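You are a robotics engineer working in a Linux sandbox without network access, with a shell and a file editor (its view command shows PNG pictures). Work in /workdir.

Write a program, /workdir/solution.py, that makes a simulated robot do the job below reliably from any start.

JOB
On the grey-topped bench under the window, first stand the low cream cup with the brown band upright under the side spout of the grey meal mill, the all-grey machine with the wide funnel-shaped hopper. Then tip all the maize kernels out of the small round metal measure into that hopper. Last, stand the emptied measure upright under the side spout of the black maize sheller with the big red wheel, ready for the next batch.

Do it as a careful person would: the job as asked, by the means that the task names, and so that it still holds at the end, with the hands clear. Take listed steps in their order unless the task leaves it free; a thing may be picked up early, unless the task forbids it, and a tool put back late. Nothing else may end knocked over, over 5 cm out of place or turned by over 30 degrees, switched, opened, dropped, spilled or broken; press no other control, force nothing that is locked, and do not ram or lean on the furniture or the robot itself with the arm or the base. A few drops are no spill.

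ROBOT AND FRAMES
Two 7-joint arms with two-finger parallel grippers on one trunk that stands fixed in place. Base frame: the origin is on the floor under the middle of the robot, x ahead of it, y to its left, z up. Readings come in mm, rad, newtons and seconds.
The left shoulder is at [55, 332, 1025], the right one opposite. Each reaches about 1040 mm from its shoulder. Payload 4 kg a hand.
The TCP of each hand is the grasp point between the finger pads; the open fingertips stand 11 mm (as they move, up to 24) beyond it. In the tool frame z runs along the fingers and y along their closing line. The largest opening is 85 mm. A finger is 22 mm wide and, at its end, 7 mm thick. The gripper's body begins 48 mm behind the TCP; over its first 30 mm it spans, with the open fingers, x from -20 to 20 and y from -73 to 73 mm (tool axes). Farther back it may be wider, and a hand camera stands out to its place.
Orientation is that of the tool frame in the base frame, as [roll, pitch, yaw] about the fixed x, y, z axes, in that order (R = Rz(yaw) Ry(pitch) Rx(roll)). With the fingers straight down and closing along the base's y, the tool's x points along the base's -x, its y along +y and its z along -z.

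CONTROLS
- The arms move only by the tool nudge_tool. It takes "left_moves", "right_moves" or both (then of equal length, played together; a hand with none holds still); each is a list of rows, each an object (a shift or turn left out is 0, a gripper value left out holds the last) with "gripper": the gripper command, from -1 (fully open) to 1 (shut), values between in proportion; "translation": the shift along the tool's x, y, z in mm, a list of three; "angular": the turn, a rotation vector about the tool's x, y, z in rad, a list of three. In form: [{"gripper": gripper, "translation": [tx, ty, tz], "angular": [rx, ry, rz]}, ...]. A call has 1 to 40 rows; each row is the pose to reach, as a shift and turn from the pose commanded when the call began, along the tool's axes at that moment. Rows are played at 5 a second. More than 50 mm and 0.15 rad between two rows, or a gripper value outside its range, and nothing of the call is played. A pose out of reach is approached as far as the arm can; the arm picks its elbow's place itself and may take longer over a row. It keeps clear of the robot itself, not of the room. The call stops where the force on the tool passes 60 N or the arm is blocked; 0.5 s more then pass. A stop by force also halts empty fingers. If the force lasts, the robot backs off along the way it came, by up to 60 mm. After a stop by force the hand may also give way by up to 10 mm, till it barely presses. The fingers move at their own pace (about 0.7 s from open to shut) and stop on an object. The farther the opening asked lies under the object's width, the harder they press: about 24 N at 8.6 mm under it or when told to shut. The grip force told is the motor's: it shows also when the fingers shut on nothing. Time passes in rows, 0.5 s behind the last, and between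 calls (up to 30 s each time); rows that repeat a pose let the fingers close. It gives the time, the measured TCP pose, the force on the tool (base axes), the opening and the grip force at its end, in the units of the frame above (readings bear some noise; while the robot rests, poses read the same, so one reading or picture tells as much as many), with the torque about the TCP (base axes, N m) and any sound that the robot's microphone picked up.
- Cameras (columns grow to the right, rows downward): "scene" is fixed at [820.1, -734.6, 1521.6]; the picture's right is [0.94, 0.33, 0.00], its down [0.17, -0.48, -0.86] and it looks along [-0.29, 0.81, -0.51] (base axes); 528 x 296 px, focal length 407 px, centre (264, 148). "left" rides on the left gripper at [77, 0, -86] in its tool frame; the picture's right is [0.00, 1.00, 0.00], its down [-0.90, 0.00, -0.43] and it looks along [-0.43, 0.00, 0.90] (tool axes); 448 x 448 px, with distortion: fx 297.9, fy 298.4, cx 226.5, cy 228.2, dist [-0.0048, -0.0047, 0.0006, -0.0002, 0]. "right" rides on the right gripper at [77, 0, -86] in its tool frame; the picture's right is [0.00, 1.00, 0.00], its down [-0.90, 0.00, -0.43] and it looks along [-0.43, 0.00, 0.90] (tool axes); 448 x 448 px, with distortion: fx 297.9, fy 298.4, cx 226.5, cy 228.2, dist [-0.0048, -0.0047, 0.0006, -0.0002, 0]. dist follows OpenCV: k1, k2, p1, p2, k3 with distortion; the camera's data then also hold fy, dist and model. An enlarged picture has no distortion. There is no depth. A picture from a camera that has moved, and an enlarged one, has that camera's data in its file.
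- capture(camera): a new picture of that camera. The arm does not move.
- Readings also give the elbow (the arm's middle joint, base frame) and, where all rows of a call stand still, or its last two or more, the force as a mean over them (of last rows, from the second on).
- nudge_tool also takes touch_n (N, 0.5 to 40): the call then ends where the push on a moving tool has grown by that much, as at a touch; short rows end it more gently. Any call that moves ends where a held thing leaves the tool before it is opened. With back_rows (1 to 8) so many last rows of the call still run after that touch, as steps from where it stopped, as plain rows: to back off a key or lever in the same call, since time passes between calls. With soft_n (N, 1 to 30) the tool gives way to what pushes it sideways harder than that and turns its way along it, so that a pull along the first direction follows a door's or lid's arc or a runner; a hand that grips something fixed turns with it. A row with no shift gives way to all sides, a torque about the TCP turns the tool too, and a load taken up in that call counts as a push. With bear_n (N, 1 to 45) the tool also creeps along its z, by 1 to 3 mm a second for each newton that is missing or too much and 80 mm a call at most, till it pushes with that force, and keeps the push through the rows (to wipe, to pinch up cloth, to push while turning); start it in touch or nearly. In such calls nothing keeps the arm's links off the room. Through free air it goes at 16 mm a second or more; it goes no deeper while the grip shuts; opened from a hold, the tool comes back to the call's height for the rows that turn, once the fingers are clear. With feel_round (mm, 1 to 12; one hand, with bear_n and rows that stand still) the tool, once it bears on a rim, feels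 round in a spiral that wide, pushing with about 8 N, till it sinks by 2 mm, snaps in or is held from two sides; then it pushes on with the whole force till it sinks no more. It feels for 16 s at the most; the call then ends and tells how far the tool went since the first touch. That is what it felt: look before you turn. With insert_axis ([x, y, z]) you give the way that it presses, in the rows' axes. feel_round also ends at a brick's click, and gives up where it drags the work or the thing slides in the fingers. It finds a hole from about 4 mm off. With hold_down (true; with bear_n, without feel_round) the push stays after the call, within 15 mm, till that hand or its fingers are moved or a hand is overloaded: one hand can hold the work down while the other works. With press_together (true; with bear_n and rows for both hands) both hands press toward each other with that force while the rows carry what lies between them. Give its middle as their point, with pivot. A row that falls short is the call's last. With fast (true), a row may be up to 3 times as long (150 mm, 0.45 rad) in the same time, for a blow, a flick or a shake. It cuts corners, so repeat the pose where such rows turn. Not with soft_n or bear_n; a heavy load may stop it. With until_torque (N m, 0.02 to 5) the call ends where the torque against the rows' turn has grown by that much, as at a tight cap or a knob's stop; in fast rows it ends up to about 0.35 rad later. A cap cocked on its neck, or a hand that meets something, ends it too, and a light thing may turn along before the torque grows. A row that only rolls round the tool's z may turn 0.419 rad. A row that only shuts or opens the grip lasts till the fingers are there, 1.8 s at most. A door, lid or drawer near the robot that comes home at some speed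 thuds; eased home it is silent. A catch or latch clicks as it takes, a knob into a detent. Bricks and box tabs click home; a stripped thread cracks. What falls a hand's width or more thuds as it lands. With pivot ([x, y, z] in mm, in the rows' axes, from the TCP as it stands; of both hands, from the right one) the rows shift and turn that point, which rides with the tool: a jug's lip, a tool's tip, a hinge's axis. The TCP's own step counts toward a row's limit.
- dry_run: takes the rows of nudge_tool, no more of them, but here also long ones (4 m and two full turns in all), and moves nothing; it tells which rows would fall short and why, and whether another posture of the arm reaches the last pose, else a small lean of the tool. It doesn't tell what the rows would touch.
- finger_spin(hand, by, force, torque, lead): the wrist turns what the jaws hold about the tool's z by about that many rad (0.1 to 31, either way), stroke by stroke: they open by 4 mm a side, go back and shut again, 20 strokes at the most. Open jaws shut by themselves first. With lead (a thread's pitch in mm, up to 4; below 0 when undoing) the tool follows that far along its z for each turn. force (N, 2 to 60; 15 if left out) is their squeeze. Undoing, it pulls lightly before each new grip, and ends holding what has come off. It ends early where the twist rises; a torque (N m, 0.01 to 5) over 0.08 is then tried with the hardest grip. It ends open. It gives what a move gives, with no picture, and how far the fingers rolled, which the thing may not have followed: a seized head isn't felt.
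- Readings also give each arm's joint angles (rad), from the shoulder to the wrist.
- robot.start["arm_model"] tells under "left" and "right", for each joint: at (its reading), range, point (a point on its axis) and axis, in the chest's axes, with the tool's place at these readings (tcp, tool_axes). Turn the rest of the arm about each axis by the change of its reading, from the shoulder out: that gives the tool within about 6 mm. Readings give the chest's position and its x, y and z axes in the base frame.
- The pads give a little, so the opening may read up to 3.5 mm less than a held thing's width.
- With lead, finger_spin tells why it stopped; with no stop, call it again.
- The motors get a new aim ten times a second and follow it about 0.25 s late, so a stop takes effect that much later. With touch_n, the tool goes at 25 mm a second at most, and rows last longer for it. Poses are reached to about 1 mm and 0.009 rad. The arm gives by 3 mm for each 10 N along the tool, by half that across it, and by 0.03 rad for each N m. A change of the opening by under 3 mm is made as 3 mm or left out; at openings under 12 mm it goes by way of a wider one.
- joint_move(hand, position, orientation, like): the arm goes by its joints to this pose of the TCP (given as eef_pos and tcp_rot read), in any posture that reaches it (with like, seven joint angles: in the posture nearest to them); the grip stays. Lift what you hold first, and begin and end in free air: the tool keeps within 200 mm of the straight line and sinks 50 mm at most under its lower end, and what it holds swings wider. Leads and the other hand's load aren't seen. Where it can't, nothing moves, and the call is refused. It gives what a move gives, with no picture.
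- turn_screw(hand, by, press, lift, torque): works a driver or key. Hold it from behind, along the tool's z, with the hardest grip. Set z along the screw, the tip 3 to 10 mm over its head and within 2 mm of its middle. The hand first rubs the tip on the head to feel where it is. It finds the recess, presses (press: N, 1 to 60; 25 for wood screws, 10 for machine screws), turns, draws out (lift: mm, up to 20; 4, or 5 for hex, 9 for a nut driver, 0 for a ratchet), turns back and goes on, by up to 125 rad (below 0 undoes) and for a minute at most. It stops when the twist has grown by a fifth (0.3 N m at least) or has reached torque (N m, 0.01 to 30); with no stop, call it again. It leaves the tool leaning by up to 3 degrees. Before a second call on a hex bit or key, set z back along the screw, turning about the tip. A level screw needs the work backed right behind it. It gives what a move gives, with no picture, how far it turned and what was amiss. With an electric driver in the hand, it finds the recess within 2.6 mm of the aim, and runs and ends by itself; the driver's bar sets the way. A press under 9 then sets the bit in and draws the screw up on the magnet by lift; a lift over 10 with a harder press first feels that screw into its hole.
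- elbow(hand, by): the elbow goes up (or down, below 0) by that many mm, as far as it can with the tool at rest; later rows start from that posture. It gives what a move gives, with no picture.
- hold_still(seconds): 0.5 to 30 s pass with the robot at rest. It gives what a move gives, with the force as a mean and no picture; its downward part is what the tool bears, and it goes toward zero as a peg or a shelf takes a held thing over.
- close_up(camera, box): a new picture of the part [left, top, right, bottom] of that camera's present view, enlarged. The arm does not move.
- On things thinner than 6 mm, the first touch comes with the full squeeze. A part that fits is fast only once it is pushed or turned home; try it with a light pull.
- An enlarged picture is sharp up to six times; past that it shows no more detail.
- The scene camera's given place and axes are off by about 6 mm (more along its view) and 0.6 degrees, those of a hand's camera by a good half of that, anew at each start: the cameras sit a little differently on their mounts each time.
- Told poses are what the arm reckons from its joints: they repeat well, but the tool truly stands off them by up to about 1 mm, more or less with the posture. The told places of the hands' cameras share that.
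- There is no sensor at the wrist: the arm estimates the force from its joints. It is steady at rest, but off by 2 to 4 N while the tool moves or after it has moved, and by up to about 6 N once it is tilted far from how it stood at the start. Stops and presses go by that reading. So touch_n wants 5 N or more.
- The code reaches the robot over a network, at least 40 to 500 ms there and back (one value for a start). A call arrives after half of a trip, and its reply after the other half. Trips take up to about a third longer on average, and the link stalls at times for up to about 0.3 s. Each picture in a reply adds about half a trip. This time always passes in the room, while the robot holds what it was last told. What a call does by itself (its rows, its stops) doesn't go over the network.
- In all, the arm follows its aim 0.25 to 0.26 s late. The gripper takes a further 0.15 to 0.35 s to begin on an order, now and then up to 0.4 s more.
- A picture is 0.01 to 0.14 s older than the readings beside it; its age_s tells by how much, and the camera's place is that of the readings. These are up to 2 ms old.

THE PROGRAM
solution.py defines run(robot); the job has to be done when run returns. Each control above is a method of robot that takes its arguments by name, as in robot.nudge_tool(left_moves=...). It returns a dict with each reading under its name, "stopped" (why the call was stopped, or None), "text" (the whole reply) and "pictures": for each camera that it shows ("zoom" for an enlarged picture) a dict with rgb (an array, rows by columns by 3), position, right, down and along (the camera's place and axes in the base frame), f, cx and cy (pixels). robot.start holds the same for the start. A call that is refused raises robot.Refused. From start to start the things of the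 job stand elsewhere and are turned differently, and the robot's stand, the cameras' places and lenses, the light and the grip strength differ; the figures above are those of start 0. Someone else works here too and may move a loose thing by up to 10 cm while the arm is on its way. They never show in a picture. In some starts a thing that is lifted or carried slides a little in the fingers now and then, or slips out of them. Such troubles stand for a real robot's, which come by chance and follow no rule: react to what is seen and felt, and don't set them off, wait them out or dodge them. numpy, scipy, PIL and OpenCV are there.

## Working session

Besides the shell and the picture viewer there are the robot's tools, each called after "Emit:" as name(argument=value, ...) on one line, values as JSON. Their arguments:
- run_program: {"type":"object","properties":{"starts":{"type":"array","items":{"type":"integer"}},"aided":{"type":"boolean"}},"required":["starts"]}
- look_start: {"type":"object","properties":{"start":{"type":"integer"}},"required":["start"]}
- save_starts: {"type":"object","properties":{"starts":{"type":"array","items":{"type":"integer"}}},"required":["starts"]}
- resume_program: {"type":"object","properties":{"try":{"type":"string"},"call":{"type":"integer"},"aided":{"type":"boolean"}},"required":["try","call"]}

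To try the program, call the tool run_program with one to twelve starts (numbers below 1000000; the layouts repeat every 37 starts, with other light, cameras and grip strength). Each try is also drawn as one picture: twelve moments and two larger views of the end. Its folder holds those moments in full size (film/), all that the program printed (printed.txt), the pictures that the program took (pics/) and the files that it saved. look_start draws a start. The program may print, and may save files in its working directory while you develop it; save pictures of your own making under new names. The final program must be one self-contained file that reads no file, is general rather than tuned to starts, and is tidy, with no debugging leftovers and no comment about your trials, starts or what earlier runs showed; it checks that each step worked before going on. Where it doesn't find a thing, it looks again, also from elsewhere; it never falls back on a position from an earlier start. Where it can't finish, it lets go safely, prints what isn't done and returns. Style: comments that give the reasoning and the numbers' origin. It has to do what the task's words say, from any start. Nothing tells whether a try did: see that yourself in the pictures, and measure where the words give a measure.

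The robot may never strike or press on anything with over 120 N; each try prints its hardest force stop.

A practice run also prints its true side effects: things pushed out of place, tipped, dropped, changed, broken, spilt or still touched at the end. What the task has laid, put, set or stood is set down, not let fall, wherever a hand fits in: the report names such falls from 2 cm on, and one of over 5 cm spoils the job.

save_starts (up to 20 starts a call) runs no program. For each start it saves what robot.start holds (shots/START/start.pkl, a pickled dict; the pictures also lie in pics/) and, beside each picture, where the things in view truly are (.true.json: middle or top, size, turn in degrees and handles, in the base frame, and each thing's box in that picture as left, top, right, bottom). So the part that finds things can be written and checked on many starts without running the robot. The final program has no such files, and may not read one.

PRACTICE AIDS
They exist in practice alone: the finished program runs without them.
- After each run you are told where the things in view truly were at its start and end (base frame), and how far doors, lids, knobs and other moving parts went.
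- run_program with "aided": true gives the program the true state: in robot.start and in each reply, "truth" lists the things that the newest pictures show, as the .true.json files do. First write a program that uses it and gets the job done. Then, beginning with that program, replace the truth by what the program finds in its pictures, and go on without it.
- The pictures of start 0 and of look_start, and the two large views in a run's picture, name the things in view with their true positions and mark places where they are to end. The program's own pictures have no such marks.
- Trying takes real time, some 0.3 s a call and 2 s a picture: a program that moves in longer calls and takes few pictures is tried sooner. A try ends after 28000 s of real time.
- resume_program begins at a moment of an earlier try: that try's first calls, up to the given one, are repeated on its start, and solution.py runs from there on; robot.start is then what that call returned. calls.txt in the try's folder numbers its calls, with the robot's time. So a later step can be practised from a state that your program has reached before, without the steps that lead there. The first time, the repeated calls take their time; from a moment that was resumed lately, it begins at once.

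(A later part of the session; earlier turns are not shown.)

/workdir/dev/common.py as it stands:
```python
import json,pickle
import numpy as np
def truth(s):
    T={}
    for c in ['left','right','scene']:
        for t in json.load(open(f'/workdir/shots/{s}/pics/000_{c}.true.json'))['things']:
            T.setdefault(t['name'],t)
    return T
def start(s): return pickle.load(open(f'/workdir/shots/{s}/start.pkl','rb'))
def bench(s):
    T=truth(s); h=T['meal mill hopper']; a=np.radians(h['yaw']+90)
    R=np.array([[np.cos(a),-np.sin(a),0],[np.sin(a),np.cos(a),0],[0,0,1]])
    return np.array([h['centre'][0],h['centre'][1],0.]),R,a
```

```bash
cd /workdir/dev; sed -n 1,330p src/f_job.py
```

```text
# ------------------------------------------------------------------------------------------------
# Doing the job
# ------------------------------------------------------------------------------------------------
class Setback(Exception):
    """A step didn't go as planned; looking again and planning anew may mend it."""


class NoWay(Setback):
    """The arm can't get there."""


class Replan(Setback):
    """Nothing went wrong, but the rest of the step has to be planned from how things are now."""


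class Arm:
    """One arm with its hand and the hand's camera."""

    def __init__(self, robot, hand):
        self.robot, self.hand, self.chain = robot, hand, Chain(robot.start, hand)
        self.read(robot.start)
        self.home = self.q
        self.hold = None
        self.camera_error = None

    def read(self, reply):
        self.q = np.array(reply[f'{self.hand}_joint angles'])
        self.pos = np.array(reply[f'{self.hand}_eef_pos'])
        self.rot = Rotation.from_euler('xyz', reply[f'{self.hand}_tcp_rot']).as_matrix()
        self.opening = reply[f'{self.hand}_grip_width']

    def check(self, reply, may_touch=False):
        self.read(reply)
        if self.hold is not None and not self.grips():
            raise Setback(f'the {self.hold.vessel.name} has slipped out of the fingers')
        if reply['stopped'] and not may_touch:
            raise Setback(reply['stopped'])
        return reply['stopped'] is not None

    def grips(self):
        """Whether there is a wall between the shut fingers: it keeps them 3 to 13 mm apart."""
        return 0.8 < self.opening < 18

    def go(self, q, halvings=4):
        """Moves straight by the joints, in halves where the robot wouldn't make the move as it is.

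        It tends to refuse a move, or to end it in another posture, if the elbow sinks by 60 mm or more.
        """
        elbow = self.chain.frames(np.linspace(self.q, q, 5))[0][:, 3, 2]
        if elbow[0] - elbow.min() < 40 or not halvings:
            pos, rot = self.chain.pose(q)
            with suppress(self.robot.Refused):
                self.check(self.robot.joint_move(hand=self.hand, position=pos.tolist(), like=q.tolist(),
                                                 orientation=Rotation.from_matrix(rot).as_euler('xyz').tolist()))
                if np.abs(self.q - q).max() > 0.7:
                    raise Setback('the arm took another posture than the planned one')
                return
        if not halvings:
            raise Setback('the robot refuses a move')
        for part in ((self.q + q) / 2, q):
            self.go(part, halvings - 1)

    def slide(self, shift, step=12, touch=None):
        """Moves the tool in a straight line. With `touch` it stops at that force, and tells if it did."""
        rows = np.linspace(0, shift @ self.rot, min(int(np.linalg.norm(shift) / step) + 2, 41))[1:]
        moves = {f'{self.hand}_moves': [{'translation': row.tolist()} for row in rows]}
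        limit = {} if touch is None else {'touch_n': touch}
        return self.check(self.robot.nudge_tool(**moves, **limit), may_touch=touch is not None)

    def grip(self, opening):
        self.read(self.robot.nudge_tool(**{f'{self.hand}_moves': [{'gripper': 1 - 2 * opening / FULL_OPENING}]}))

    def picture(self):
        return self.robot.capture(camera=self.hand)['pictures'][self.hand]

    def held_at(self):
        """Where the middle of the held vessel's base is."""
        return self.pos + self.rot @ self.hold.foot


# In bench axes: where a vessel might stand, the open stretch behind the machines, and more to look at.
BENCH_PLACES = grid(np.arange(-150, 392, 4.0), np.arange(-250, 620, 4.0), BENCH_TOP)
OPEN_STRETCH = grid(np.linspace(60, 360, 4), np.linspace(30, 450, 4), BENCH_TOP + 65).reshape(-1, 3)
PATCHES = np.array([(u, v, BENCH_TOP) for u, v in ((270, 120), (200, -120), (-20, 130), (200, 480), (-40, -130))])
NEARBY = grid(np.arange(-21, 22, 3.0), np.arange(-21, 22, 3.0), 0.0)
SURE_FIT, LIKELY_FIT = 0.62, 0.38       # a rim anywhere (clutter reaches 0.58), and a rim where one is expected
# A spout is 20 mm across and the narrower mouth 76 mm, so all falls in up to 28 mm off the spout's axis.
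# A vessel is put right from 15 mm on, provided that it can be taken again.
WELL_UNDER, STILL_UNDER = 15.0, 26.0
TIGHT, ROOMY = 15.0, 25.0       # values of plans: a firm hold with 18 mm of room at both ends is worth about 45


class Job:
    def __init__(self, robot):
        self.robot, self.fixtures = robot, Fixtures()
        self.arms = {hand: Arm(robot, hand) for hand in ('left', 'right')}
        self.arm = self.arms['left']    # the arm at work; the other stays where it started
        self.bench = None
        self.things = {}                # each vessel as it was last seen or set down
        self.doubted = {CUP, MEASURE}   # those that have to be seen before the job goes on
        self.leeway = {CUP: WELL_UNDER, MEASURE: WELL_UNDER}
        self.detoured = set()           # those for which a way round a tight plan has been sought
        self.leniency = 0               # mm of the usual clearance that are given up for want of any plan
        self.plan = None
        self.poured = False             # the measure was seen empty after a pour
        self.kernels_seen = False       # in the hopper
        self.dropped = False            # the measure has slipped out and not been set down since
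        self.spilt = False              # it fell over before it was empty
        self.bite = None                # how far the fingertips reach under the held vessel's rim
        self.opening_taken = None       # the fingers' opening when they took the held vessel
        self.opening_seen = None        # and at the last look at it
        self.mishaps = 0                # setbacks since the held vessel was taken
        self.regrips = 0

    # -- Moving ------------------------------------------------------------------------------------
    def space(self, arm, loose, hold=None):
        other = next(other for other in self.arms.values() if other is not arm)
        parked = parked_balls(other.chain, other.home)
        return Space(arm.chain, self.fixtures, self.bench, loose, parked, hold, self.leniency)

    def others(self, vessel):
        return [thing for thing in self.things.values() if thing.vessel is not vessel]

    def travel(self, goals):
        """Takes the arm to the first of these postures to which there is a free way; returns its index."""
        arm = self.arm
        if arm.hold is None and abs(arm.opening - OPENING) > 5:
            arm.grip(OPENING)
        if arm.hold is not None and arm.held_at()[2] < BENCH_TOP + LIFT - 3:    # it has slid down
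            arm.slide(UP * (BENCH_TOP + LIFT - arm.held_at()[2]), touch=15)
        space = self.space(arm, self.others(arm.hold and arm.hold.vessel), arm.hold)
        # Until a hand's camera has seen the bench, its place may be 40 mm off.
        measured = any(each.camera_error is not None for each in self.arms.values())
        for index, goal in enumerate(goals):
            way = find_route(space, arm.q, goal, WIDE_GAP if measured else WIDE_GAP + 40, low=arm.hold is not None)
            if way is not None:
                self.follow(way, space)
                return index
        raise NoWay('there is no free way for the arm')

    def follow(self, way, space):
        arm = self.arm
        for before, q in zip([arm.q] + way, way):
            # Where two joints' axes line up the arm may share a turn between them in its own way.
            planned, actual = (space.gap(np.linspace(start, q, 16)).min() for start in (before, arm.q))
            if actual < min(planned - 4, 0.6 * planned, 20):
                raise Replan
            arm.go(q)
            # A vessel that slides changes how much of its curved wall lies between the pads.
            if arm.hold is not None and abs(arm.opening - self.opening_seen) > 0.7 and self.look_at_hold() > 5:
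                raise Replan

    def use(self, hand):
        if self.arm.hand != hand and np.abs(self.arm.q - self.arm.home).max() > 0.1:
            self.travel([self.arm.home])
        self.arm = self.arms[hand]
        if self.arm.camera_error is None:
            self.survey()

    # -- Looking -----------------------------------------------------------------------------------
    def view(self, picture=None):
        view = View(picture or self.arm.picture(), self.arm.camera_error)
        view.hide_fingers(self.arm.opening)
        view.hide_machines(self.bench, self.fixtures)
        return view

    def look_at(self, targets, distances, slant, earlier):
        """A picture of the targets, taken from another place and with another turn than the earlier ones."""
        arm = self.arm
        for widened in np.linspace(slant, 0.95, 3):     # near the end of its reach, an arm has to look aslant
            options = lookouts(self.space(arm, self.others(None)), targets, distances, widened)
            if len(options.q) > 100:
                break
        pos, rot = arm.chain.pose(options.q)
        worth = options.value - effort(arm.q, options.q) + 150 * options.detail
        for picture in earlier:
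            apart = np.linalg.norm(pos + rot @ CAMERA_PLACE - picture['position'], axis=1)
            worth -= 40 * np.maximum(rot[:, :, 1] @ picture['right'], -0.3) + 30 * np.maximum(1 - apart / 200, 0)
        self.travel(options.q[unlike(worth, options.q, 3)])
        arm.grip(FULL_OPENING)
        return arm.picture()

    def find_bench(self):
        """The bench's rough place from the scene camera; failing that, from the raised hands as well."""
        bench, score = rough_bench(View(self.robot.capture(camera='scene')['pictures']['scene']))
        if score < 2.4:     # the bench scores 2.5 to 4, chance likenesses up to 2.35
            for arm in self.arms.values():
                arm.slide(UP * (1330 - arm.pos[2]), step=30)
                arm.home = arm.q
            pictures = [self.robot.capture(camera=name)['pictures'][name] for name in ('scene', 'left', 'right')]
            bench, score = max((rough_bench(View(picture)) for picture in pictures), key=lambda pair: pair[1])
        self.bench = bench

    def survey(self):
        """Two views of the bench fix its place and the camera's error, and mostly show both vessels."""
        front = [(BENCH_FRONT, v, BENCH_TOP) for v in (100, 250)]
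        targets = self.bench.to_base(np.r_[HOPPER_RIM[::4] + 5 * UP, INLET_RIM[::4] + 5 * UP, OPEN_STRETCH, front])
        pictures = []
        for slant in (0.45, 0.7):
            pictures.append(self.look_at(targets, (480, 620), slant, pictures))
        views = [View(picture) for picture in pictures]
        for view in views:
            view.hide_fingers(FULL_OPENING)
        bench, error, fit = fine_bench(views, self.bench)
        if fit < 0.3:
            raise Setback('the mill and the sheller are not where they seemed to be')
        self.bench, self.arm.camera_error = bench, error
        for picture in pictures:
            self.note(self.view(picture))

    def room_for(self, vessel):
        """Which of the bench's places are free for it. Shade inside the cup can pass for the measure."""
        room = self.fixtures.distance(BENCH_PLACES + 30 * UP) > 25
        if vessel is MEASURE and CUP in self.things:
            room &= np.linalg.norm(self.bench.to_base(BENCH_PLACES) - self.things[CUP].foot, axis=-1) > 65
        return room

    def note(self, view, lost=None):
        """Takes the doubted vessels' places from a view, as far as it shows them.

        Unless it is `lost`, a vessel is sought only as far from its last place as somebody may have moved it.
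        """
        places = self.bench.to_base(BENCH_PLACES)
        steep = unit(view.eye - places)[..., 2] > 0.55      # seen flatter, any two lines may pass for a rim
        for vessel in (CUP,) if self.dropped else (CUP, MEASURE):
            if vessel not in self.doubted:
                continue
            last, room = self.things.get(vessel), self.room_for(vessel) & steep
            if last is not None and vessel is not lost:
                room &= np.linalg.norm(places - last.foot, axis=-1) < 135
            fit, foot = find_vessel(view, vessel, places, room=room)
            if fit < SURE_FIT:
                fit, foot = (0, None) if last is None else find_vessel(view, vessel, on_bench(last.foot) + NEARBY)
                if fit < (SURE_FIT + LIKELY_FIT) / 2:
                    continue
            thing = Placed(vessel, foot)
            if vessel is CUP:
                signs = handle_signs(view, foot)
                if signs.max() > 0.45:      # the handle gives 0.5 to 0.9, other things up to 0.4
                    thing.handle = HANDLE_WAYS[signs.argmax()]
                elif last is not None and np.linalg.norm(foot - last.foot) < 15:
                    thing.handle = last.handle
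                if MEASURE in self.things and np.linalg.norm(foot - self.things[MEASURE].foot) < 40:
                    del self.things[MEASURE]
                    self.doubted.add(MEASURE)
            elif shows_kernels(view, foot + UP * vessel.height, vessel.radius):
                self.poured = False
            self.things[vessel] = thing
            if vessel is MEASURE or thing.handle is not None:
                self.doubted.remove(vessel)

    def note_dropped(self, views):
        """Takes the place of a measure that has slipped out, and may have fallen over, from several views."""
        # Along the bench's front, its edge and the cranks make too many lines.
        room = self.room_for(MEASURE) & (BENCH_PLACES[..., 0] > BENCH_FRONT + 75)
        thing = find_dropped(views, self.bench.to_base(BENCH_PLACES[::2, ::2]), room[::2, ::2])
        if thing is not None:
            self.things[MEASURE] = thing
            self.doubted.remove(MEASURE)
            self.spilt |= not (thing.upright or self.poured)

    def search(self):
        """Looks for a doubted vessel: from several sides where it was last, then all over the bench."""
        vessel, pictures = CUP if CUP in self.doubted else MEASURE, []
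        middles = [None] * 3 + list(self.bench.to_base(PATCHES)) + [None]
        rings = np.concatenate([circle(radius, 8)[1:] for radius in (40, 55, 130)]) + UP * vessel.height
        for middle in middles:
            if middle is None and vessel not in self.things:
                continue
            targets = rings + (on_bench(self.things[vessel].foot) if middle is None else middle)
            targets = targets[self.fixtures.distance(self.bench.from_base(targets)) > 5]
            try:
                pictures.append(self.look_at(targets, (280, 480), 0.85, pictures[-2:] if middle is None else []))
            except NoWay:
                continue
            self.note(self.view(pictures[-1]), None if middle is None else vessel)
            if vessel is MEASURE and self.dropped and len(pictures) % 3 == 0:
                self.note_dropped([self.view(picture) for picture in pictures])
            if vessel not in self.doubted:
                return
        self.dropped = False    # the next round trusts single views again, which see into more corners
        self.use('left' if self.arm.hand == 'right' else 'right')
        raise Setback(f'the {vessel.name} is not to be seen on the bench')

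    def look_at_hold(self):
        """Corrects the hold by how far the vessel has slid or swung in the fingers; returns the change."""
        arm, taken = self.arm, self.plan.hold
        self.opening_seen = arm.opening
        rim = rim_of(taken.vessel) @ taken.axes.T + taken.foot
        shift, swing, fit = find_shift(self.view(), rim, arm.pos, arm.rot)
        if fit < 0.42:      # too much of the rim is hidden to tell
            return 0
        self.bite = taken.vessel.height - (swing.inv().apply(FINGERTIP - shift) - taken.foot) @ taken.axes[:, 2]
        # A swing is 10 degrees at most; the vessel is carried on as it is, and only its middle is put right.
        middle = taken.foot + taken.axes[:, 2] * taken.vessel.height / 2
        before, arm.hold = arm.hold, replace(taken, foot=taken.foot + swing.apply(middle) + shift - middle)
        return np.linalg.norm(arm.hold.foot - before.foot)

    def hold_is_poor(self):
        """Whether so little of the wall is left between the pads that the vessel should be taken anew.

        A fresh pinch is 17 mm deep or more. It is the wall's curve that keeps the pads apart, so the opening
        shrinks as the wall slides out. After three fresh pinches, another promises no more than this one.
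        """
        poor = self.regrips < 3 and (self.bite < 8 or self.arm.opening < self.opening_taken / 2)
        self.regrips += poor
        return poor

    def look_into_hopper(self):
        throat = self.hopper() - 60 * UP
        view = View(self.look_at(throat + circle(20, 8)[1:] + 30 * UP, (250, 400), 0.35, []), self.arm.camera_error)
        return shows_kernels(view, throat, 35)

    # -- Choosing ----------------------------------------------------------------------------------
    def goal(self, vessel):
        return self.bench.to_base((*vessel.spout, BENCH_TOP))

    def hopper(self):
        return self.bench.to_base(UP * HOPPER_RIM_Z)

    def in_place(self, vessel):
        thing = self.things.get(vessel)
        return thing is not None and np.linalg.norm(thing.foot - self.goal(vessel)) < self.leeway[vessel]

    def plans(self, thing, loose, least=-np.inf, aside=None):
        """Workable plans worth over `least`, best first, for a vessel's step of the job or to stand it `aside`."""
        hopper = self.hopper() if thing.vessel is MEASURE and aside is None and not self.poured else None
        goal, plans = self.goal(thing.vessel) if aside is None else aside, []
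```

```bash
cd /workdir/dev; sed -n 331,640p src/f_job.py; cat src/z_debug.py src/y_res.py src/y_lay.py; cat build.sh
```

```text
        for hand, arm in self.arms.items():
            plans += plans_for(hand, arm.q, partial(self.space, arm, loose), thing, goal, hopper)
        plans = [plan for plan in plans if plan.value > least]
        for plan in sorted(plans, key=lambda plan: -plan.value - 5 * (plan.hand == self.arm.hand))[:6]:
            arm = self.arms[plan.hand]
            first, last = (shifted(arm.chain, plan.stops[k], LIFT * UP) for k in (0, -1))
            stops = [first, *plan.stops[1:-1], last]
            if all(find_route(self.space(arm, loose, plan.hold), a, b) for a, b in zip(stops, stops[1:])):
                yield plan

    def free_places(self, loose):
        """Places on the open bench with room all round, those in the gap between the machines first."""
        places = grid(np.arange(40, 301, 65.0), np.arange(-70, 321, 65.0), BENCH_TOP).reshape(-1, 3)
        places = places[self.fixtures.distance(places + 50 * UP) > 90]
        places = self.bench.to_base(places[np.argsort(np.linalg.norm(places[:, :2] - (150, 125), axis=1))])
        return [place for place in places if all(np.linalg.norm(place - thing.foot) > 150 for thing in loose)]

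    def detour(self, thing, other, least):
        """A plan that stands one of the vessels aside, so that a direct plan for `thing` can follow; or None."""
        if not self.in_place(other.vessel) and any(self.plans(thing, [], least)):
            for place in self.free_places([thing, other]):
                if any(self.plans(thing, [replace(other, foot=place)], least)):
                    for plan in self.plans(other, [thing], least, place):
                        return plan
        for place in self.free_places([other])[:8]:
            for plan in islice(self.plans(thing, [other], least, place), 2):
                if any(self.plans(plan.result, [other], least)):
                    return plan
        return None

    def choose(self, vessel):
        """The next move for this vessel's step of the job.

        A hold that can take it from a tight place may not fit under the spout, or the other vessel may be
        in the way. Two roomy moves are also safer than a single tight one; that is tried once for each vessel.
        """
        thing, (other,) = self.things[vessel], self.others(vessel)
        plan = next(self.plans(thing, [other]), None)
        if plan is not None and plan.value < TIGHT and vessel not in self.detoured:
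            self.detoured.add(vessel)
            plan = self.detour(thing, other, ROOMY) or plan
        if plan is None and self.leeway[vessel] < np.linalg.norm(thing.foot - self.goal(vessel)) < STILL_UNDER:
            self.leeway[vessel] = STILL_UNDER + 2
            raise Replan
        plan = plan or self.detour(thing, other, ROOMY) or self.detour(thing, other, -np.inf)
        if plan is not None:
            return plan
        if not thing.upright and self.turn_round(thing, [other]):
            raise Replan
        if not self.leniency:
            self.leniency = LEAST_GAP
            raise Replan
        raise Setback(f'neither arm can take the {vessel.name} to its place')

    def turnings(self, thing, loose):
        """Ways to lay the lying measure where its wall can be pinched: hand, hold, posture, route and result."""
        for (hand, arm), lean in product(self.arms.items(), np.radians([100, 85, 120, 70, 140, 155])):
            laden = self.space(arm, loose, clasp(lean))
            picks = clasp_options(laden, thing)
            for i, place, way in product(picks.ranked(arm.q, 1), self.free_places(loose), around(12)):
                result = lying_measure(place, way)
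                lays = clasp_options(laden, result)
                if len(lays.q) and any(self.plans(result, loose)):
                    ends = picks.q[i], lays.q[lays.ranked(picks.q[i])[0]]
                    route = find_route(laden, *(shifted(arm.chain, q, LIFT * UP) for q in ends))
                    if route is None:
                        break
                    yield hand, laden.hold, picks.q[i], route, result

    # -- Handling ----------------------------------------------------------------------------------
    def pick(self):
        """Pinches the planned vessel's wall and lifts it, after a last look from just above its rim."""
        arm, hold, q = self.arm, self.plan.hold, self.plan.stops[0]
        vessel, thing, (pos, rot) = hold.vessel, self.things[hold.vessel], arm.chain.pose(q)
        self.travel([shifted(arm.chain, q, rot @ hold.lead())])
        self.doubted.add(vessel)
        planned = pos + rot @ hold.foot
        fit, foot = find_vessel(self.view(), vessel, planned + NEARBY, thing.axes)
        # Far and near views agree within 7 mm. If not, it has been moved, and may be turned or moving still.
        if fit < LIKELY_FIT or np.linalg.norm(foot - planned) > 14:
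            raise Setback(f'the {vessel.name} is no longer where it stood')
        thing.foot, pos = foot, pos + foot - planned
        if self.space(arm, self.others(vessel)).gap(shifted(arm.chain, q, foot - planned))[0] < LEAST_GAP - 3:
            raise Setback(f'the {vessel.name} stands where this hold has no room')
        arm.slide(pos + rot @ hold.lead() - arm.pos)
        if arm.slide(pos - arm.pos, touch=10):
            raise Setback(f'the fingers met something on their way round the wall of the {vessel.name}')
        arm.grip(0)
        if not arm.grips():
            arm.grip(OPENING)
            raise Setback(f'the fingers missed the wall of the {vessel.name}')
        arm.hold, self.bite, self.opening_taken, self.mishaps = hold, np.inf, arm.opening, 0
        self.doubted.remove(vessel)
        arm.slide(LIFT * UP)
        self.look_at_hold()
        if thing.upright and self.hold_is_poor():
            self.let_go()
            raise Setback(f'the {vessel.name} slid in the fingers and was set down again')

    def turn_round(self, thing, loose):
        """Lays a fallen measure, whose mouth no hand can get at, another way round; tells if it could."""
        for hand, hold, q, route, result in self.turnings(thing, loose):
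            self.use(hand)
            arm, inward = self.arm, HOVER * hold.axes[:, 0]
            pos, rot = arm.chain.pose(q)
            self.travel([shifted(arm.chain, q, rot @ -inward)])
            self.doubted.add(MEASURE)
            arm.grip(FULL_OPENING)
            try:
                if arm.slide(pos - arm.pos, step=4, touch=10):
                    raise Setback('the fingers did not pass round the lying measure')
                arm.grip(0)
                arm.slide(LIFT * UP)
                if arm.opening < 1.5 * MEASURE.radius:
                    raise Setback('the fingers missed the lying measure')
                for stop in route:
                    arm.go(stop)
                self.things[MEASURE] = result
                arm.slide(-(LIFT + 8) * UP, step=4, touch=6)
            finally:
                arm.grip(FULL_OPENING)
                arm.slide(arm.rot @ -inward, touch=20)
            return True
        return False

    def pour(self):
        """Tips the held measure out over the hopper, rights it, and looks whether it is empty."""
        arm = self.arm
        for again in (False, True):
            options = pour_options(self.space(arm, self.others(MEASURE), arm.hold), self.hopper())
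            best = options.ranked(arm.q)
            steps = options.detail[best[self.travel(options.q[best])]]
            if again or self.look_at_hold() < 5:
                break
        if self.hold_is_poor():
            self.set_aside()
            raise Setback('the measure slid in the fingers and was set down again')
        reached = 0
        try:
            for reached, q in enumerate(steps[1:], 1):
                arm.go(q)
            arm.check(self.robot.hold_still(seconds=1))
        finally:
            for q in steps[:reached][::-1]:
                arm.go(q)
        self.look_at_hold()
        self.poured = not shows_kernels(self.view(), arm.held_at() + UP * MEASURE.height, MEASURE.radius)
        if not self.poured:
            raise Setback('kernels are left in the measure')

    def place(self, goal):
        """Carries the held vessel to `goal`, lowers it till it stands, lets go, and looks at it."""
        arm, vessel = self.arm, self.arm.hold.vessel
        empty = self.space(arm, self.others(vessel))
        for hold in (arm.hold, self.plan.hold):     # the second, should the first leave the hand no room
            options = pinch_options(empty, self.space(arm, empty.loose, hold), hold, goal)
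            if hold.handle is not None:
                options.value += handle_room(empty, goal, hold.handle + options.detail)
            best = options.ranked(arm.q)
            if best:
                break
        arm.hold = hold
        self.travel([shifted(arm.chain, q, LIFT * UP) for q in options.q[best]])
        self.look_at_hold()
        across = (goal - arm.held_at()) * (1, 1, 0)
        if empty.gap(shifted(arm.chain, arm.q, across - LIFT * UP))[0] > LEAST_GAP - 2:
            arm.slide(across)
        self.let_go()
        fit, foot = find_vessel(self.view(), vessel, self.things[vessel].foot + NEARBY)
        if fit < LIKELY_FIT:
            self.doubted.add(vessel)
        else:
            self.things[vessel].foot = foot

    def let_go(self):
        """Lowers the held vessel onto the bench by touch, opens the fingers and draws them out."""
        arm = self.arm
        # The force reading drifts by some newtons, so a touch well above the bench is tried again, harder.
        # If that stops too, the vessel may have slid down unseen, but by no more than the pinch is deep.
        for touch, early in ((6, 12), (10, 26)):
            arm.slide(UP * (BENCH_TOP - 10 - arm.held_at()[2]), step=4, touch=touch)
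            if arm.held_at()[2] < BENCH_TOP + early:
                break
        else:
            raise Setback(f'the {arm.hold.vessel.name} met something above the bench')
        ahead = arm.rot @ arm.hold.axes[:, 0]
        self.things[arm.hold.vessel] = arm.hold.placed(on_bench(arm.held_at()), np.arctan2(ahead[1], ahead[0]))
        self.dropped &= arm.hold.vessel is not MEASURE
        arm.hold = None
        arm.grip(OPENING)
        arm.slide(arm.rot @ self.plan.hold.lead())
        self.leniency = 0

    def set_aside(self):
        """Stands the held vessel on the nearest free place that the arm can reach."""
        places = self.free_places(self.others(self.arm.hold.vessel))
        for place in sorted(places, key=lambda place: np.linalg.norm(place - self.arm.held_at())):
            if self.arm.hold is not None:
                with suppress(Setback):
                    self.place(place)

    def recover(self):
        """After a setback: goes on with a vessel that is still held, or gets the empty hand clear.

        At the second setback with one hold, the vessel is stood aside to be taken another way.
        """
        arm = self.arm
        if arm.hold is not None:
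            arm.grip(0)
            if arm.grips():
                self.mishaps += 1
                if self.mishaps >= 2:
                    self.set_aside()
                return
            self.things[arm.hold.vessel] = Placed(arm.hold.vessel, on_bench(arm.held_at()))
            self.doubted.add(arm.hold.vessel)
            self.dropped |= arm.hold.vessel is MEASURE
            arm.hold = None
        self.doubted |= {vessel for vessel in (CUP, MEASURE) if not self.in_place(vessel)}
        if self.plan is not None and arm.pos[2] < BENCH_TOP + 90:
            ways = np.array([arm.rot @ self.plan.hold.lead(), 30 * UP])
            gaps = self.space(arm, []).gap(np.array([shifted(arm.chain, arm.q, way) for way in ways]))
            arm.slide(ways[0] if gaps[0] > min(gaps[1], LEAST_GAP) else ways[1], touch=20)

    # -- The order of things -----------------------------------------------------------------------
    def undone(self):
        """The steps of the job that aren't known to be done, in their order."""
        steps = {'stand the cup under the spout of the mill': self.in_place(CUP) and CUP not in self.doubted,
                 'tip the kernels into the hopper': self.poured,
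                 'stand the measure under the spout of the sheller':
                     self.in_place(MEASURE) and MEASURE not in self.doubted and self.arm.hold is None}
        return [step for step, done in steps.items() if not done]

    def advance(self):
        """Does the next thing that is due."""
        if not self.things and self.arm.camera_error is None:
            self.find_bench()
            middle = self.bench.to_base(OPEN_STRETCH.mean(0))
            self.use(min(self.arms, key=lambda hand: np.linalg.norm(self.arms[hand].chain.shoulder - middle)))
        elif self.arm.camera_error is None:
            self.survey()
        elif self.arm.hold is not None:
            if self.plan.pours and not self.poured:
                self.pour()
            self.place(self.plan.result.foot)
        elif self.doubted:
            self.search()
        else:
            self.plan = self.choose(MEASURE if self.in_place(CUP) else CUP)
            self.use(self.plan.hand)
            self.pick()

    def last_look(self):
        """Looks at all three results, as the hand or somebody else may have moved a vessel since."""
        self.kernels_seen = self.look_into_hopper()
        self.doubted = {CUP, MEASURE}
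        while self.doubted:
            self.search()

    def withdraw(self):
        """Stands down whatever is still held and takes the arm back to where it started."""
        if self.arm.hold is not None:
            self.set_aside()
        if self.arm.hold is None and self.bench is not None:
            self.travel([self.arm.home])


def run(robot):
    job, setbacks, checked = Job(robot), 0, False
    # A plain run takes five or six rounds; the limits only end one that gets nowhere.
    for _ in range(80):
        if setbacks == 15 or (checked and not job.undone()):
            break
        try:
            if job.undone():
                checked = False
                job.advance()
            else:
                job.last_look()
                checked = True
        except Replan:
            continue
        except (Setback, robot.Refused) as trouble:
            print(f'Setback: {trouble}.')
            setbacks += 1
            with suppress(Setback, robot.Refused):
                job.recover()
    for _ in range(3):
        with suppress(Setback, robot.Refused):
            job.withdraw()
            break
    if job.spilt:
        print('The measure fell over before it was empty; the kernels that it spilt are not in the hopper.')
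    if job.undone():
        print('Not done: ' + '; '.join(job.undone()) + '.')
    elif not job.kernels_seen:
        print('Both vessels are in place and the measure is empty, but no kernels were seen in the hopper.')
    elif not job.spilt:
        print('The job is done.')


import time as _time
def _wrap(cls,name,after):
    f=getattr(cls,name)
    def g(self,*a,**k):
        t=_time.time(); r=f(self,*a,**k); after(self,a,r,_time.time()-t); return r
    setattr(cls,name,g)
def _b(j,p): return np.round(j.bench.from_base(p)[:2]).astype(int).tolist()
def _things(j): return ' '.join(f"{t.vessel.name[0]}{_b(j,t.foot)}{'' if t.handle is None else int(np.degrees(wrap(t.handle-j.bench.yaw)))}{'' if t.upright else 'L%d'%np.degrees(wrap(np.arctan2(*t.axes[1::-1,2])-j.bench.yaw))}{'?' if t.vessel in j.doubted else ''}".replace(' ','') for t in j.things.values())
_T=[0]
_wrap(Arm,'read',lambda s,a,r,t:_T.__setitem__(0,a[0].get('time',0)))
_F=[]
def _p(*a):
    _F.append(' '.join(map(str,(f'{_T[0]:4.0f}',*a))))
    if _J and type(_J[0].robot).__name__=='Fake': print(_F[-1])
    else: open('dbg.txt','w').write('\n'.join(_F)+'\n')
_wrap(Job,'survey',lambda s,a,r,t:_p('survey',s.arm.hand,_things(s)))
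_wrap(Job,'search',lambda s,a,r,t:_p('search',_things(s)))
_wrap(Job,'choose',lambda s,a,r,t:_p('choose',r.hold.vessel.name,r.hand,'lean',round(np.degrees(np.arccos(-r.hold.axes[2,2]))),'to',_b(s,r.result.foot),'val',round(r.value),f'{t:.0f}s'))
_wrap(Job,'look_at_hold',lambda s,a,r,t:(r==0 or r>3) and _p('  hold',np.round(s.arm.hold.foot-s.plan.hold.foot).astype(int),f'bite {s.bite:.0f}' if r else 'unseen'))
_wrap(Job,'place',lambda s,a,r,t:_p('placed',_things(s)))
_wrap(Setback,'__init__',lambda s,a,r,t:type(_J[0].robot).__name__!='Fake' and _p('SETBACK',str(a[0])[:70] if a else 'replan'))
_W=[0]
def _w(s,a,r,t):
    if getattr(s,'hold',None) is not None and abs(s.opening-_W[0])>0.6: _p('    w',_W[0],'>',s.opening,'z',round(s.held_at()[2]-800))
    _W[0]=s.opening
_wrap(Arm,'read',_w)
import pickle as _pk
_LOG=[]; _J=[]
class _Spy:
    def __init__(s,r): s.r=r
    def __getattr__(s,n): return getattr(s.r,n)
    def joint_move(s,**k):
        j=_J[0]; a=j.arms[k['hand']]; e=dict(t=_T[0],t1=_T[0],hand=a.hand,q0=a.q,q1=a.q,q=np.array(k['like']),hold=a.hold and (a.hold.vessel.name,a.hold.foot,a.hold.axes,a.hold.handle),bench=(j.bench.x,j.bench.y,j.bench.yaw),things=[(t.vessel.name,t.foot,t.handle) for t in j.things.values()])
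        try:
            r=s.r.joint_move(**k); e.update(q1=np.array(r[a.hand+'_joint angles']),t1=r['time'],w=r[a.hand+'_grip_width'])
            if r['stopped']: e['err']=r['stopped']
            return r
        except Exception as x: e['err']=str(x); _p('refused'); raise
        finally:
            _LOG.append(e)
            if type(s.r).__name__!='Fake': _pk.dump(_LOG,open('log.pkl','wb'))
def _init(s,a,r,t):
    _J.append(s)
    for x in s.arms.values(): x.robot=_Spy(x.robot)
_wrap(Job,'__init__',_init)
_wrap(Job,'turn_round',lambda s,a,r,t:_p('turned',s.arm.hand,_things(s)))


def _ini(s,a,r,t):
    s.dropped=s.poured=True; s.arms['left'].home=np.array([1.974, -0.661, 1.103, 1.62, 0.599, 1.812, 2.332])
_wrap(Job,'__init__',_ini)
_wrap(Job,'survey',lambda s,a,r,t:s.things.setdefault(MEASURE,Placed(MEASURE,s.bench.to_base((0,200,800)))))

_pour=Job.pour; _laid=[]
def _pour2(self):
    _pour(self)
    if _laid: return
    _laid.append(1); arm=self.arm; rng=np.random.default_rng(int(abs(self.bench.x*1000))%9973)
    places=self.free_places(self.others(MEASURE)); space=self.space(arm,self.others(MEASURE),arm.hold)
    for _ in range(40):
        place=places[rng.integers(len(places))]; way=rng.uniform(0,6.283)
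        axes=turn(2,way)@turn(1,np.pi/2)
        q,_i=arm.chain.postures(*arm.hold.tool_pose(place+UP*70-35*axes[:,2],axes@turn(2,around(24))))
        q=q[space.gap(q)>25] if len(q) else q
        if not len(q): continue
        q=q[effort(arm.q,q).argmin()]
        r=Route(space,arm.q,q,WIDE_GAP,np.inf); r.up=None; w=r.search()
        if w is None: continue
        for x in r.waypoints(w): arm.go(x)
        _p('LAID at',_b(self,place),round(np.degrees(wrap(way-self.bench.yaw))))
        h,arm.hold=arm.hold,None
        arm.grip(60); arm.slide(arm.rot@h.lead()*1.5); arm.slide(UP*100,step=30); arm.grip(0); arm.hold=h
        raise Setback('laid down')
Job.pour=_pour2
_choose=Job.choose; _turned=[]
def _choose2(self,v):
    t=self.things[v]
    if not t.upright and not _turned and any(self.turnings(t,self.others(v))):
        _turned.append(1); self.turn_round(t,self.others(v)); raise Replan
    return _choose(self,v)
Job.choose=_choose2
#!/bin/bash
cd /workdir/dev; cat src/[a-f]_*.py $1 > ../solution.py; python3 -m py_compile ../solution.py && wc -l ../solution.py
```

```bash
cd /workdir/runs/030_start468; ls; sed -n 36,50p calls.txt | cut -c1-700; cat printed.txt
```

```text
calls.txt
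film
film.png
pics
printed.txt
solution.py
36 74.4 s joint_move
37 75.8 s joint_move
38 76.0 s capture
39 77.2 s nudge_tool
40 81.0 s nudge_tool
41 82.6 s nudge_tool
42 83.8 s nudge_tool
43 84.3 s capture
44 96.3 s joint_move
45 97.3 s nudge_tool
46 106.8 s joint_move
47 108.6 s joint_move
48 111.4 s joint_move
49 113.2 s joint_move
50 114.8 s joint_move
Setback: the cup is no longer where it stood.
Setback: stopped (left hand): the arm was blocked; the commanded pose is now the measured one.
Setback: the measure has slipped out of the fingers.
The job is done.
```

```bash
cd /workdir/dev; cat lg.py res.py q25.py q28.py; cat ../runs/033_start468/dbg.txt; cat sim.py
```

```text
from env import *
from p5 import FX
import sys,re
def load(run):
    s=int(re.search(r'start(\d+)',run).group(1)); st=start(s%37); ch={h:Chain(st,h) for h in('left','right')}; L=pickle.load(open(run+'/log.pkl','rb'))
    for e in L:
        o='left' if e['hand']=='right' else 'right'; V={'cup':CUP,'measure':MEASURE}; H=e['hold'] and Hold(V[e['hold'][0]],*e['hold'][1:])
        e['sp']=Space(ch[e['hand']],FX,Bench(*e['bench']),[Placed(V[n],f,h) for n,f,h in e['things'] if not H or n!=H.vessel.name],parked_balls(ch[o],np.array(st[o+'_joint angles'])),H); e['ch']=ch[e['hand']]
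    return L
if __name__=='__main__':
  for run in sys.argv[1:]:
    for e in load(run):
        dev=np.abs(e['q1']-e['q']).max(); dur=e['t1']-e['t']; exp=1+np.abs(e['q']-e['q0']).max()/.32
        g=e['sp'].gap(np.linspace(e['q0'],e['q1'],12))
        if 'err' in e or dev>.27 or g.min()<4 or dur>exp+1.5 and np.abs(e['q']-e['q0']).max()>.75:
            print(run[-12:],f"t{e['t']:.0f} {e['hand'][0]} {e['hold'] and e['hold'][0]} dur {dur:.1f}/{exp:.1f} dev {dev:.2f} gap {g[0]:.0f}/{g.min():.0f}/{g[-1]:.0f} slack {e['ch'].slack(e['q']):.2f} {e.get('err','')[:50]}")
            if dev>.27 and 'err' not in e: print('     ',e['q0'],'\n     ',e['q'],'\n     ',e['q1'] if 'no way' not in e.get('err','') else '')
"""end errors from the pasted truth are not on disk; show compact debug of runs"""
import sys,re
for r in sys.argv[1:]:
    t=open(r+'/dbg.txt').read(); w=[float(x) for x in re.findall(r'w [\d.]+ > ([\d.]+)',t) if float(x)>0]; b=[int(x) for x in re.findall(r'bite (-?\d+)',t)]
    print(r[-12:],'minw',min(w,default='-'),'bite',min(b,default='-'),'unseen',t.count('unseen'),'refused',t.count('refused'),'searches',t.count('search'),'|','; '.join(re.sub(r' *\d+ choose |lean |to \[0, (-118|250)\] |val | \d+s$|sure|eft|ight','',l) for l in t.split('\n') if 'choose' in l))
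from lg import *
L=load(sys.argv[1])
for e in L:
    if float(sys.argv[2])<=e['t']<=float(sys.argv[3]):
        P,F=e['ch'].frames(e['q1']); b=Bench(*e['bench'])
        print(f"t{e['t']:.0f}",e['hand'][0],'tcp',np.round(P[0,7]),'bench',np.round(b.from_base(P[0,7])),'elbow',np.round(P[0,3]),'wrist',np.round(P[0,5]),np.round(e['q1'],1),e.get('err','')[:20])
import os; os.environ['OMP_NUM_THREADS']=os.environ['OPENBLAS_NUM_THREADS']='1'
from common import *
import cv2,glob,sys,time
exec(open('/workdir/solution.py').read())
def pic(run,n):
    f=glob.glob(f'{run}/pics/{n:03d}_*.png')[0]; j=json.load(open(f[:-4]+'.json'))
    return {**{k:np.array(v) if isinstance(v,list) else v for k,v in j.items()},'rgb':cv2.imread(f)[:,:,::-1].copy()}
class R:
    def __init__(s,n): s.start=start(n%37)
def job_for(n):
    j=Job(R(n)); o,_,a=bench(n%37); j.bench=Bench(o[0],o[1],a); j.things[CUP]=Placed(CUP,j.goal(CUP),a-0.9); j.poured=True; j.doubted=set(); return j
if __name__=='__main__':
    run='../runs/028_start424'; j=job_for(424)
    V=[View(pic(run,n)) for n in (12,21)]
    for v in V: v.hide_fingers(85)
    j.bench,j.arm.camera_error,fit=fine_bench(V,j.bench); j.arm.opening=85
    N=[130,136,144,150,157,163,167,175,184,189,196,205,209,216,227,231,237,244,249,258,264,268,274,281,287,294,303]
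    for k in range(0,len(N),3):
        j.doubted={MEASURE}; j.note_dropped([j.view(pic(run,n)) for n in N[k:k+3]]); t=j.things.get(MEASURE)
        print(N[k:k+3],MEASURE in j.doubted,j.bench.from_base(t.foot+t.axes[:,2]*35).round(),t.upright,round(np.degrees(np.arctan2(*t.axes[1::-1,2]))))
  32 survey left c[310,188]84 m[120,249]
  32 choose cup left lean 36 to [170, 60] val 49 5s
  54 SETBACK the cup is no longer where it stood
  59 search c[354,230]81 m[120,252]
  59 choose cup left lean 49 to [170, 60] val 46 7s
  98 placed c[170,60]36 m[120,252]
  98 choose cup right lean 57 to [0, -118] val 43 8s
 142 survey right c[170,58]36 m[121,250]
 181     w 9.2 > 0.0 z 229
 181 SETBACK the cup has slipped out of the fingers
 290 SETBACK the cup is not to be seen on the bench
 410 SETBACK the cup is not to be seen on the bench
 532 SETBACK the cup is not to be seen on the bench
 589 search c[192,21]38
 595 search c[192,21]38 m[122,250]
 595 choose cup right lean 57 to [0, -118] val 40 13s
 642 SETBACK the cup is no longer where it stood
 762 SETBACK the cup is not to be seen on the bench
 771 search c[193,19]38 m[120,249]
 771 choose cup right lean 57 to [0, -118] val 41 14s
 814 SETBACK the cup is no longer where it stood
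 904 search c[190,13]38 m[119,250]
 904 choose cup right lean 57 to [0, -118] val 47 6s
 923 SETBACK the cup is no longer where it stood
 986 search c[186,20]38 m[119,250]
 986 choose cup right lean 57 to [0, -118] val 46 12s
1016 SETBACK the cup is no longer where it stood
1135 SETBACK the cup is not to be seen on the bench
1155 search c[190,22]44 m[120,251]
1155 choose cup right lean 57 to [0, -118] val 40 16s
1203 SETBACK the cup is no longer where it stood
1259 search c[200,18]44 m[120,250]
1259 choose cup right lean 57 to [0, -118] val 41 15s
1292 SETBACK the cup is no longer where it stood
1404 SETBACK the cup is not to be seen on the bench
1422 search c[188,13]44 m[120,250]
1422 choose cup right lean 57 to [0, -118] val 40 17s
1470 SETBACK the cup is no longer where it stood
"""Offline stand-in: kinematics only, perception replaced by the truth. usage: sim.py [-v] [-m] [-s] starts"""
import os; os.environ['OMP_NUM_THREADS']=os.environ['OPENBLAS_NUM_THREADS']='1'
from common import *
import sys,io,contextlib,re,time,traceback
from scipy.spatial.transform import Rotation
from multiprocessing import Pool
SRC=open('/workdir/solution.py').read()
class Fake:
    class Refused(Exception): pass
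    def __init__(s,n,ns,mover,slip,seed):
        s.start=start(n%37); T=truth(n%37); s.ns=ns; s.rng=np.random.default_rng(seed); o,R,a=bench(n%37); s.B=ns['Bench'](o[0],o[1],a)
        s.ch={h:ns['Chain'](s.start,h) for h in('left','right')}; s.q={h:np.array(s.start[h+'_joint angles']) for h in s.ch}; s.w={h:85 for h in s.ch}; s.held=None; s.t=0
        c=T['cider cup']; a=np.radians(c['yaw']); s.foot={'cup':np.array(c['centre'][:2]+[800])-12*np.array([np.cos(a),np.sin(a),0]),'measure':np.array(T['maize measure']['centre'][:2]+[800.])}
        s.handle=a; s.full=True; s.mover=s.rng.choice(['cup','measure']) if mover else None; s.slip=slip; s.fx=ns['Fixtures'](); s.top={}
    def reply(s):
        r=dict(stopped=None,text='',pictures={},time=s.t)
        if s.held:
            h,n,off,up,hd=s.held; p,R=s.ch[h].pose(s.q[h]); s.foot[n]=p+R@off; s.top[n]=max(s.top.get(n,0),round(s.foot[n][2]-800))
            if n=='cup': s.handle=np.arctan2(*(R@hd)[1::-1])
            if n=='measure' and (R@up)[2]<-.4: s.full=False
            if s.slip and s.rng.random()<.25 and 12<s.foot[n][2]-800<60 and s.fx.distance(s.B.from_base(s.foot[n]*(1,1,0)+(0,0,830)))>50:
                s.slip=False; s.held=None; s.w[h]=0; s.foot[n][2]=800; print('SLIP',n,s.B.from_base(s.foot[n]).round())
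        for h in s.ch:
            p,R=s.ch[h].pose(s.q[h]); r.update({h+'_eef_pos':p,h+'_tcp_rot':Rotation.from_matrix(R).as_euler('xyz'),h+'_joint angles':s.q[h],h+'_grip_width':s.w[h]})
            if s.mover and np.linalg.norm(p-s.foot[s.mover])<200 and not s.held:
                n=s.mover; s.mover=None; o='cup' if n=='measure' else 'measure'
                for _ in range(99):
                    a=s.rng.uniform(0,6.3); f=s.foot[n]+s.rng.uniform(40,100)*np.array([np.cos(a),np.sin(a),0])
                    if np.linalg.norm(f-s.foot[o])>120 and s.fx.distance(s.B.from_base(f+(0,0,30)))>55 and (n=='measure' or s.fx.distance(s.B.from_base(f+s.ns['handle_middle'](np.array(s.handle))))>20): s.foot[n]=f; print('MOVED',n,s.B.from_base(f).round()); break
        return r
    def capture(s,camera):
        if camera=='scene': return dict(pictures={camera:s.start['pictures']['scene']})
        p,R=s.ch[camera].pose(s.q[camera]); A=R@s.ns['CAMERA_AXES']
        return dict(pictures={camera:dict(s.start['pictures'][camera],position=p+R@s.ns['CAMERA_PLACE'],right=A[:,0],down=A[:,1],along=A[:,2])})
    def hold_still(s,seconds): s.t+=seconds; return s.reply()
    def joint_move(s,hand,position,orientation,like): s.t+=1+np.abs(s.q[hand]-like).max()*3; s.q[hand]=np.array(like); return s.reply()
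    def nudge_tool(s,**k):
        h='left' if 'left_moves' in k else 'right'; rows=k[h+'_moves']; assert len(rows)<=40; row=rows[-1]; p,R=s.ch[h].pose(s.q[h]); s.t+=2; d=R@row.get('translation',[0,0,0]); stop=None
        if s.held and d[2]<-.1 and s.foot[s.held[1]][2]+d[2]<799: d*=(799-s.foot[s.held[1]][2])/d[2]; stop='touch'
        s.q[h]=s.ch[h].solve(s.q[h],p+d,R@Rotation.from_rotvec(row.get('angular',[0,0,0])).as_matrix())[0][0]
        if 'gripper' in row:
            was=s.w[h]; s.w[h]=(1-row['gripper'])*42.5
            if s.held and s.w[h]>9: assert s.foot[s.held[1]][2]<812; s.foot[s.held[1]][2]=800; s.held=None
            if row['gripper']>.95:
                n=min(s.foot,key=lambda n:np.linalg.norm(p-s.foot[n]))
                if s.held or (was>20 and np.linalg.norm((p-s.foot[n])[:2])<80 and p[2]<885):
                    s.w[h]=8; s.held=s.held or (h,n,R.T@(s.foot[n]-p),R[2],R.T@[np.cos(s.handle),np.sin(s.handle),0])
        return dict(s.reply(),stopped=stop)
def one(a):
    n,opt=a; ns={'__name__':'__main__'}; exec(SRC,ns); f=Fake(n,ns,'-m' in opt,'-s' in opt,n)
    def find_vessel(view,v,places,*a,**k):
        foot=f.foot[v.name]; seen=view.at(view.clear,foot+ns['rim_of'](v)).mean()
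        return (0.85*min(1,seen/.5),foot.copy()) if np.linalg.norm(places-foot,axis=-1).min()<5 and seen>.2 else (0,None)
    ns.update(find_dropped=lambda v,p,r:ns["Placed"](ns["MEASURE"],f.foot["measure"].copy()),find_vessel=find_vessel,rough_bench=lambda v:(f.B,3),fine_bench=lambda v,b:(f.B,np.zeros(6),.7),find_shift=lambda *a:(np.zeros(3),Rotation.identity(),.7),
      shows_kernels=lambda v,m,r:f.full if r>36 else not f.full,handle_signs=lambda v,foot:np.cos(ns['HANDLE_WAYS']-f.handle)*v.at(v.clear,(foot+ns['handle_middle'](np.array(f.handle)))[None])[0])
    b=io.StringIO(); t=time.time(); err=''
    with contextlib.redirect_stdout(b):
        try: ns['run'](f)
        except Exception as e: err='CRASH '+traceback.format_exc()[-700:]
    o=b.getvalue(); ok='job is done' in o and not f.full
    if '-v' in opt: return f'{n} {err}\n{o}'
    return f"{n} {'' if ok else 'FAIL'}{err} cpu{time.time()-t:.0f} T{f.t:.0f} z{list(f.top.values())} "+'; '.join(re.sub(r'^ *\d+ choose |lean |to \[0, (-118|250)\] |val |\d+s$|[a-z]{3}(?= (left|right))|eft|ight','',l).strip()[:60] for l in o.split('\n') if re.search('choose|Setback|MOVED|SLIP|Not done',l))
if __name__=='__main__':
    opt=[a for a in sys.argv[1:] if a[0]=='-']; S=[int(a) for a in sys.argv[1:] if a[0]!='-'] or range(37)
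    for l in Pool(2).imap(one,[(n,opt) for n in S]): print(l,flush=True)
```

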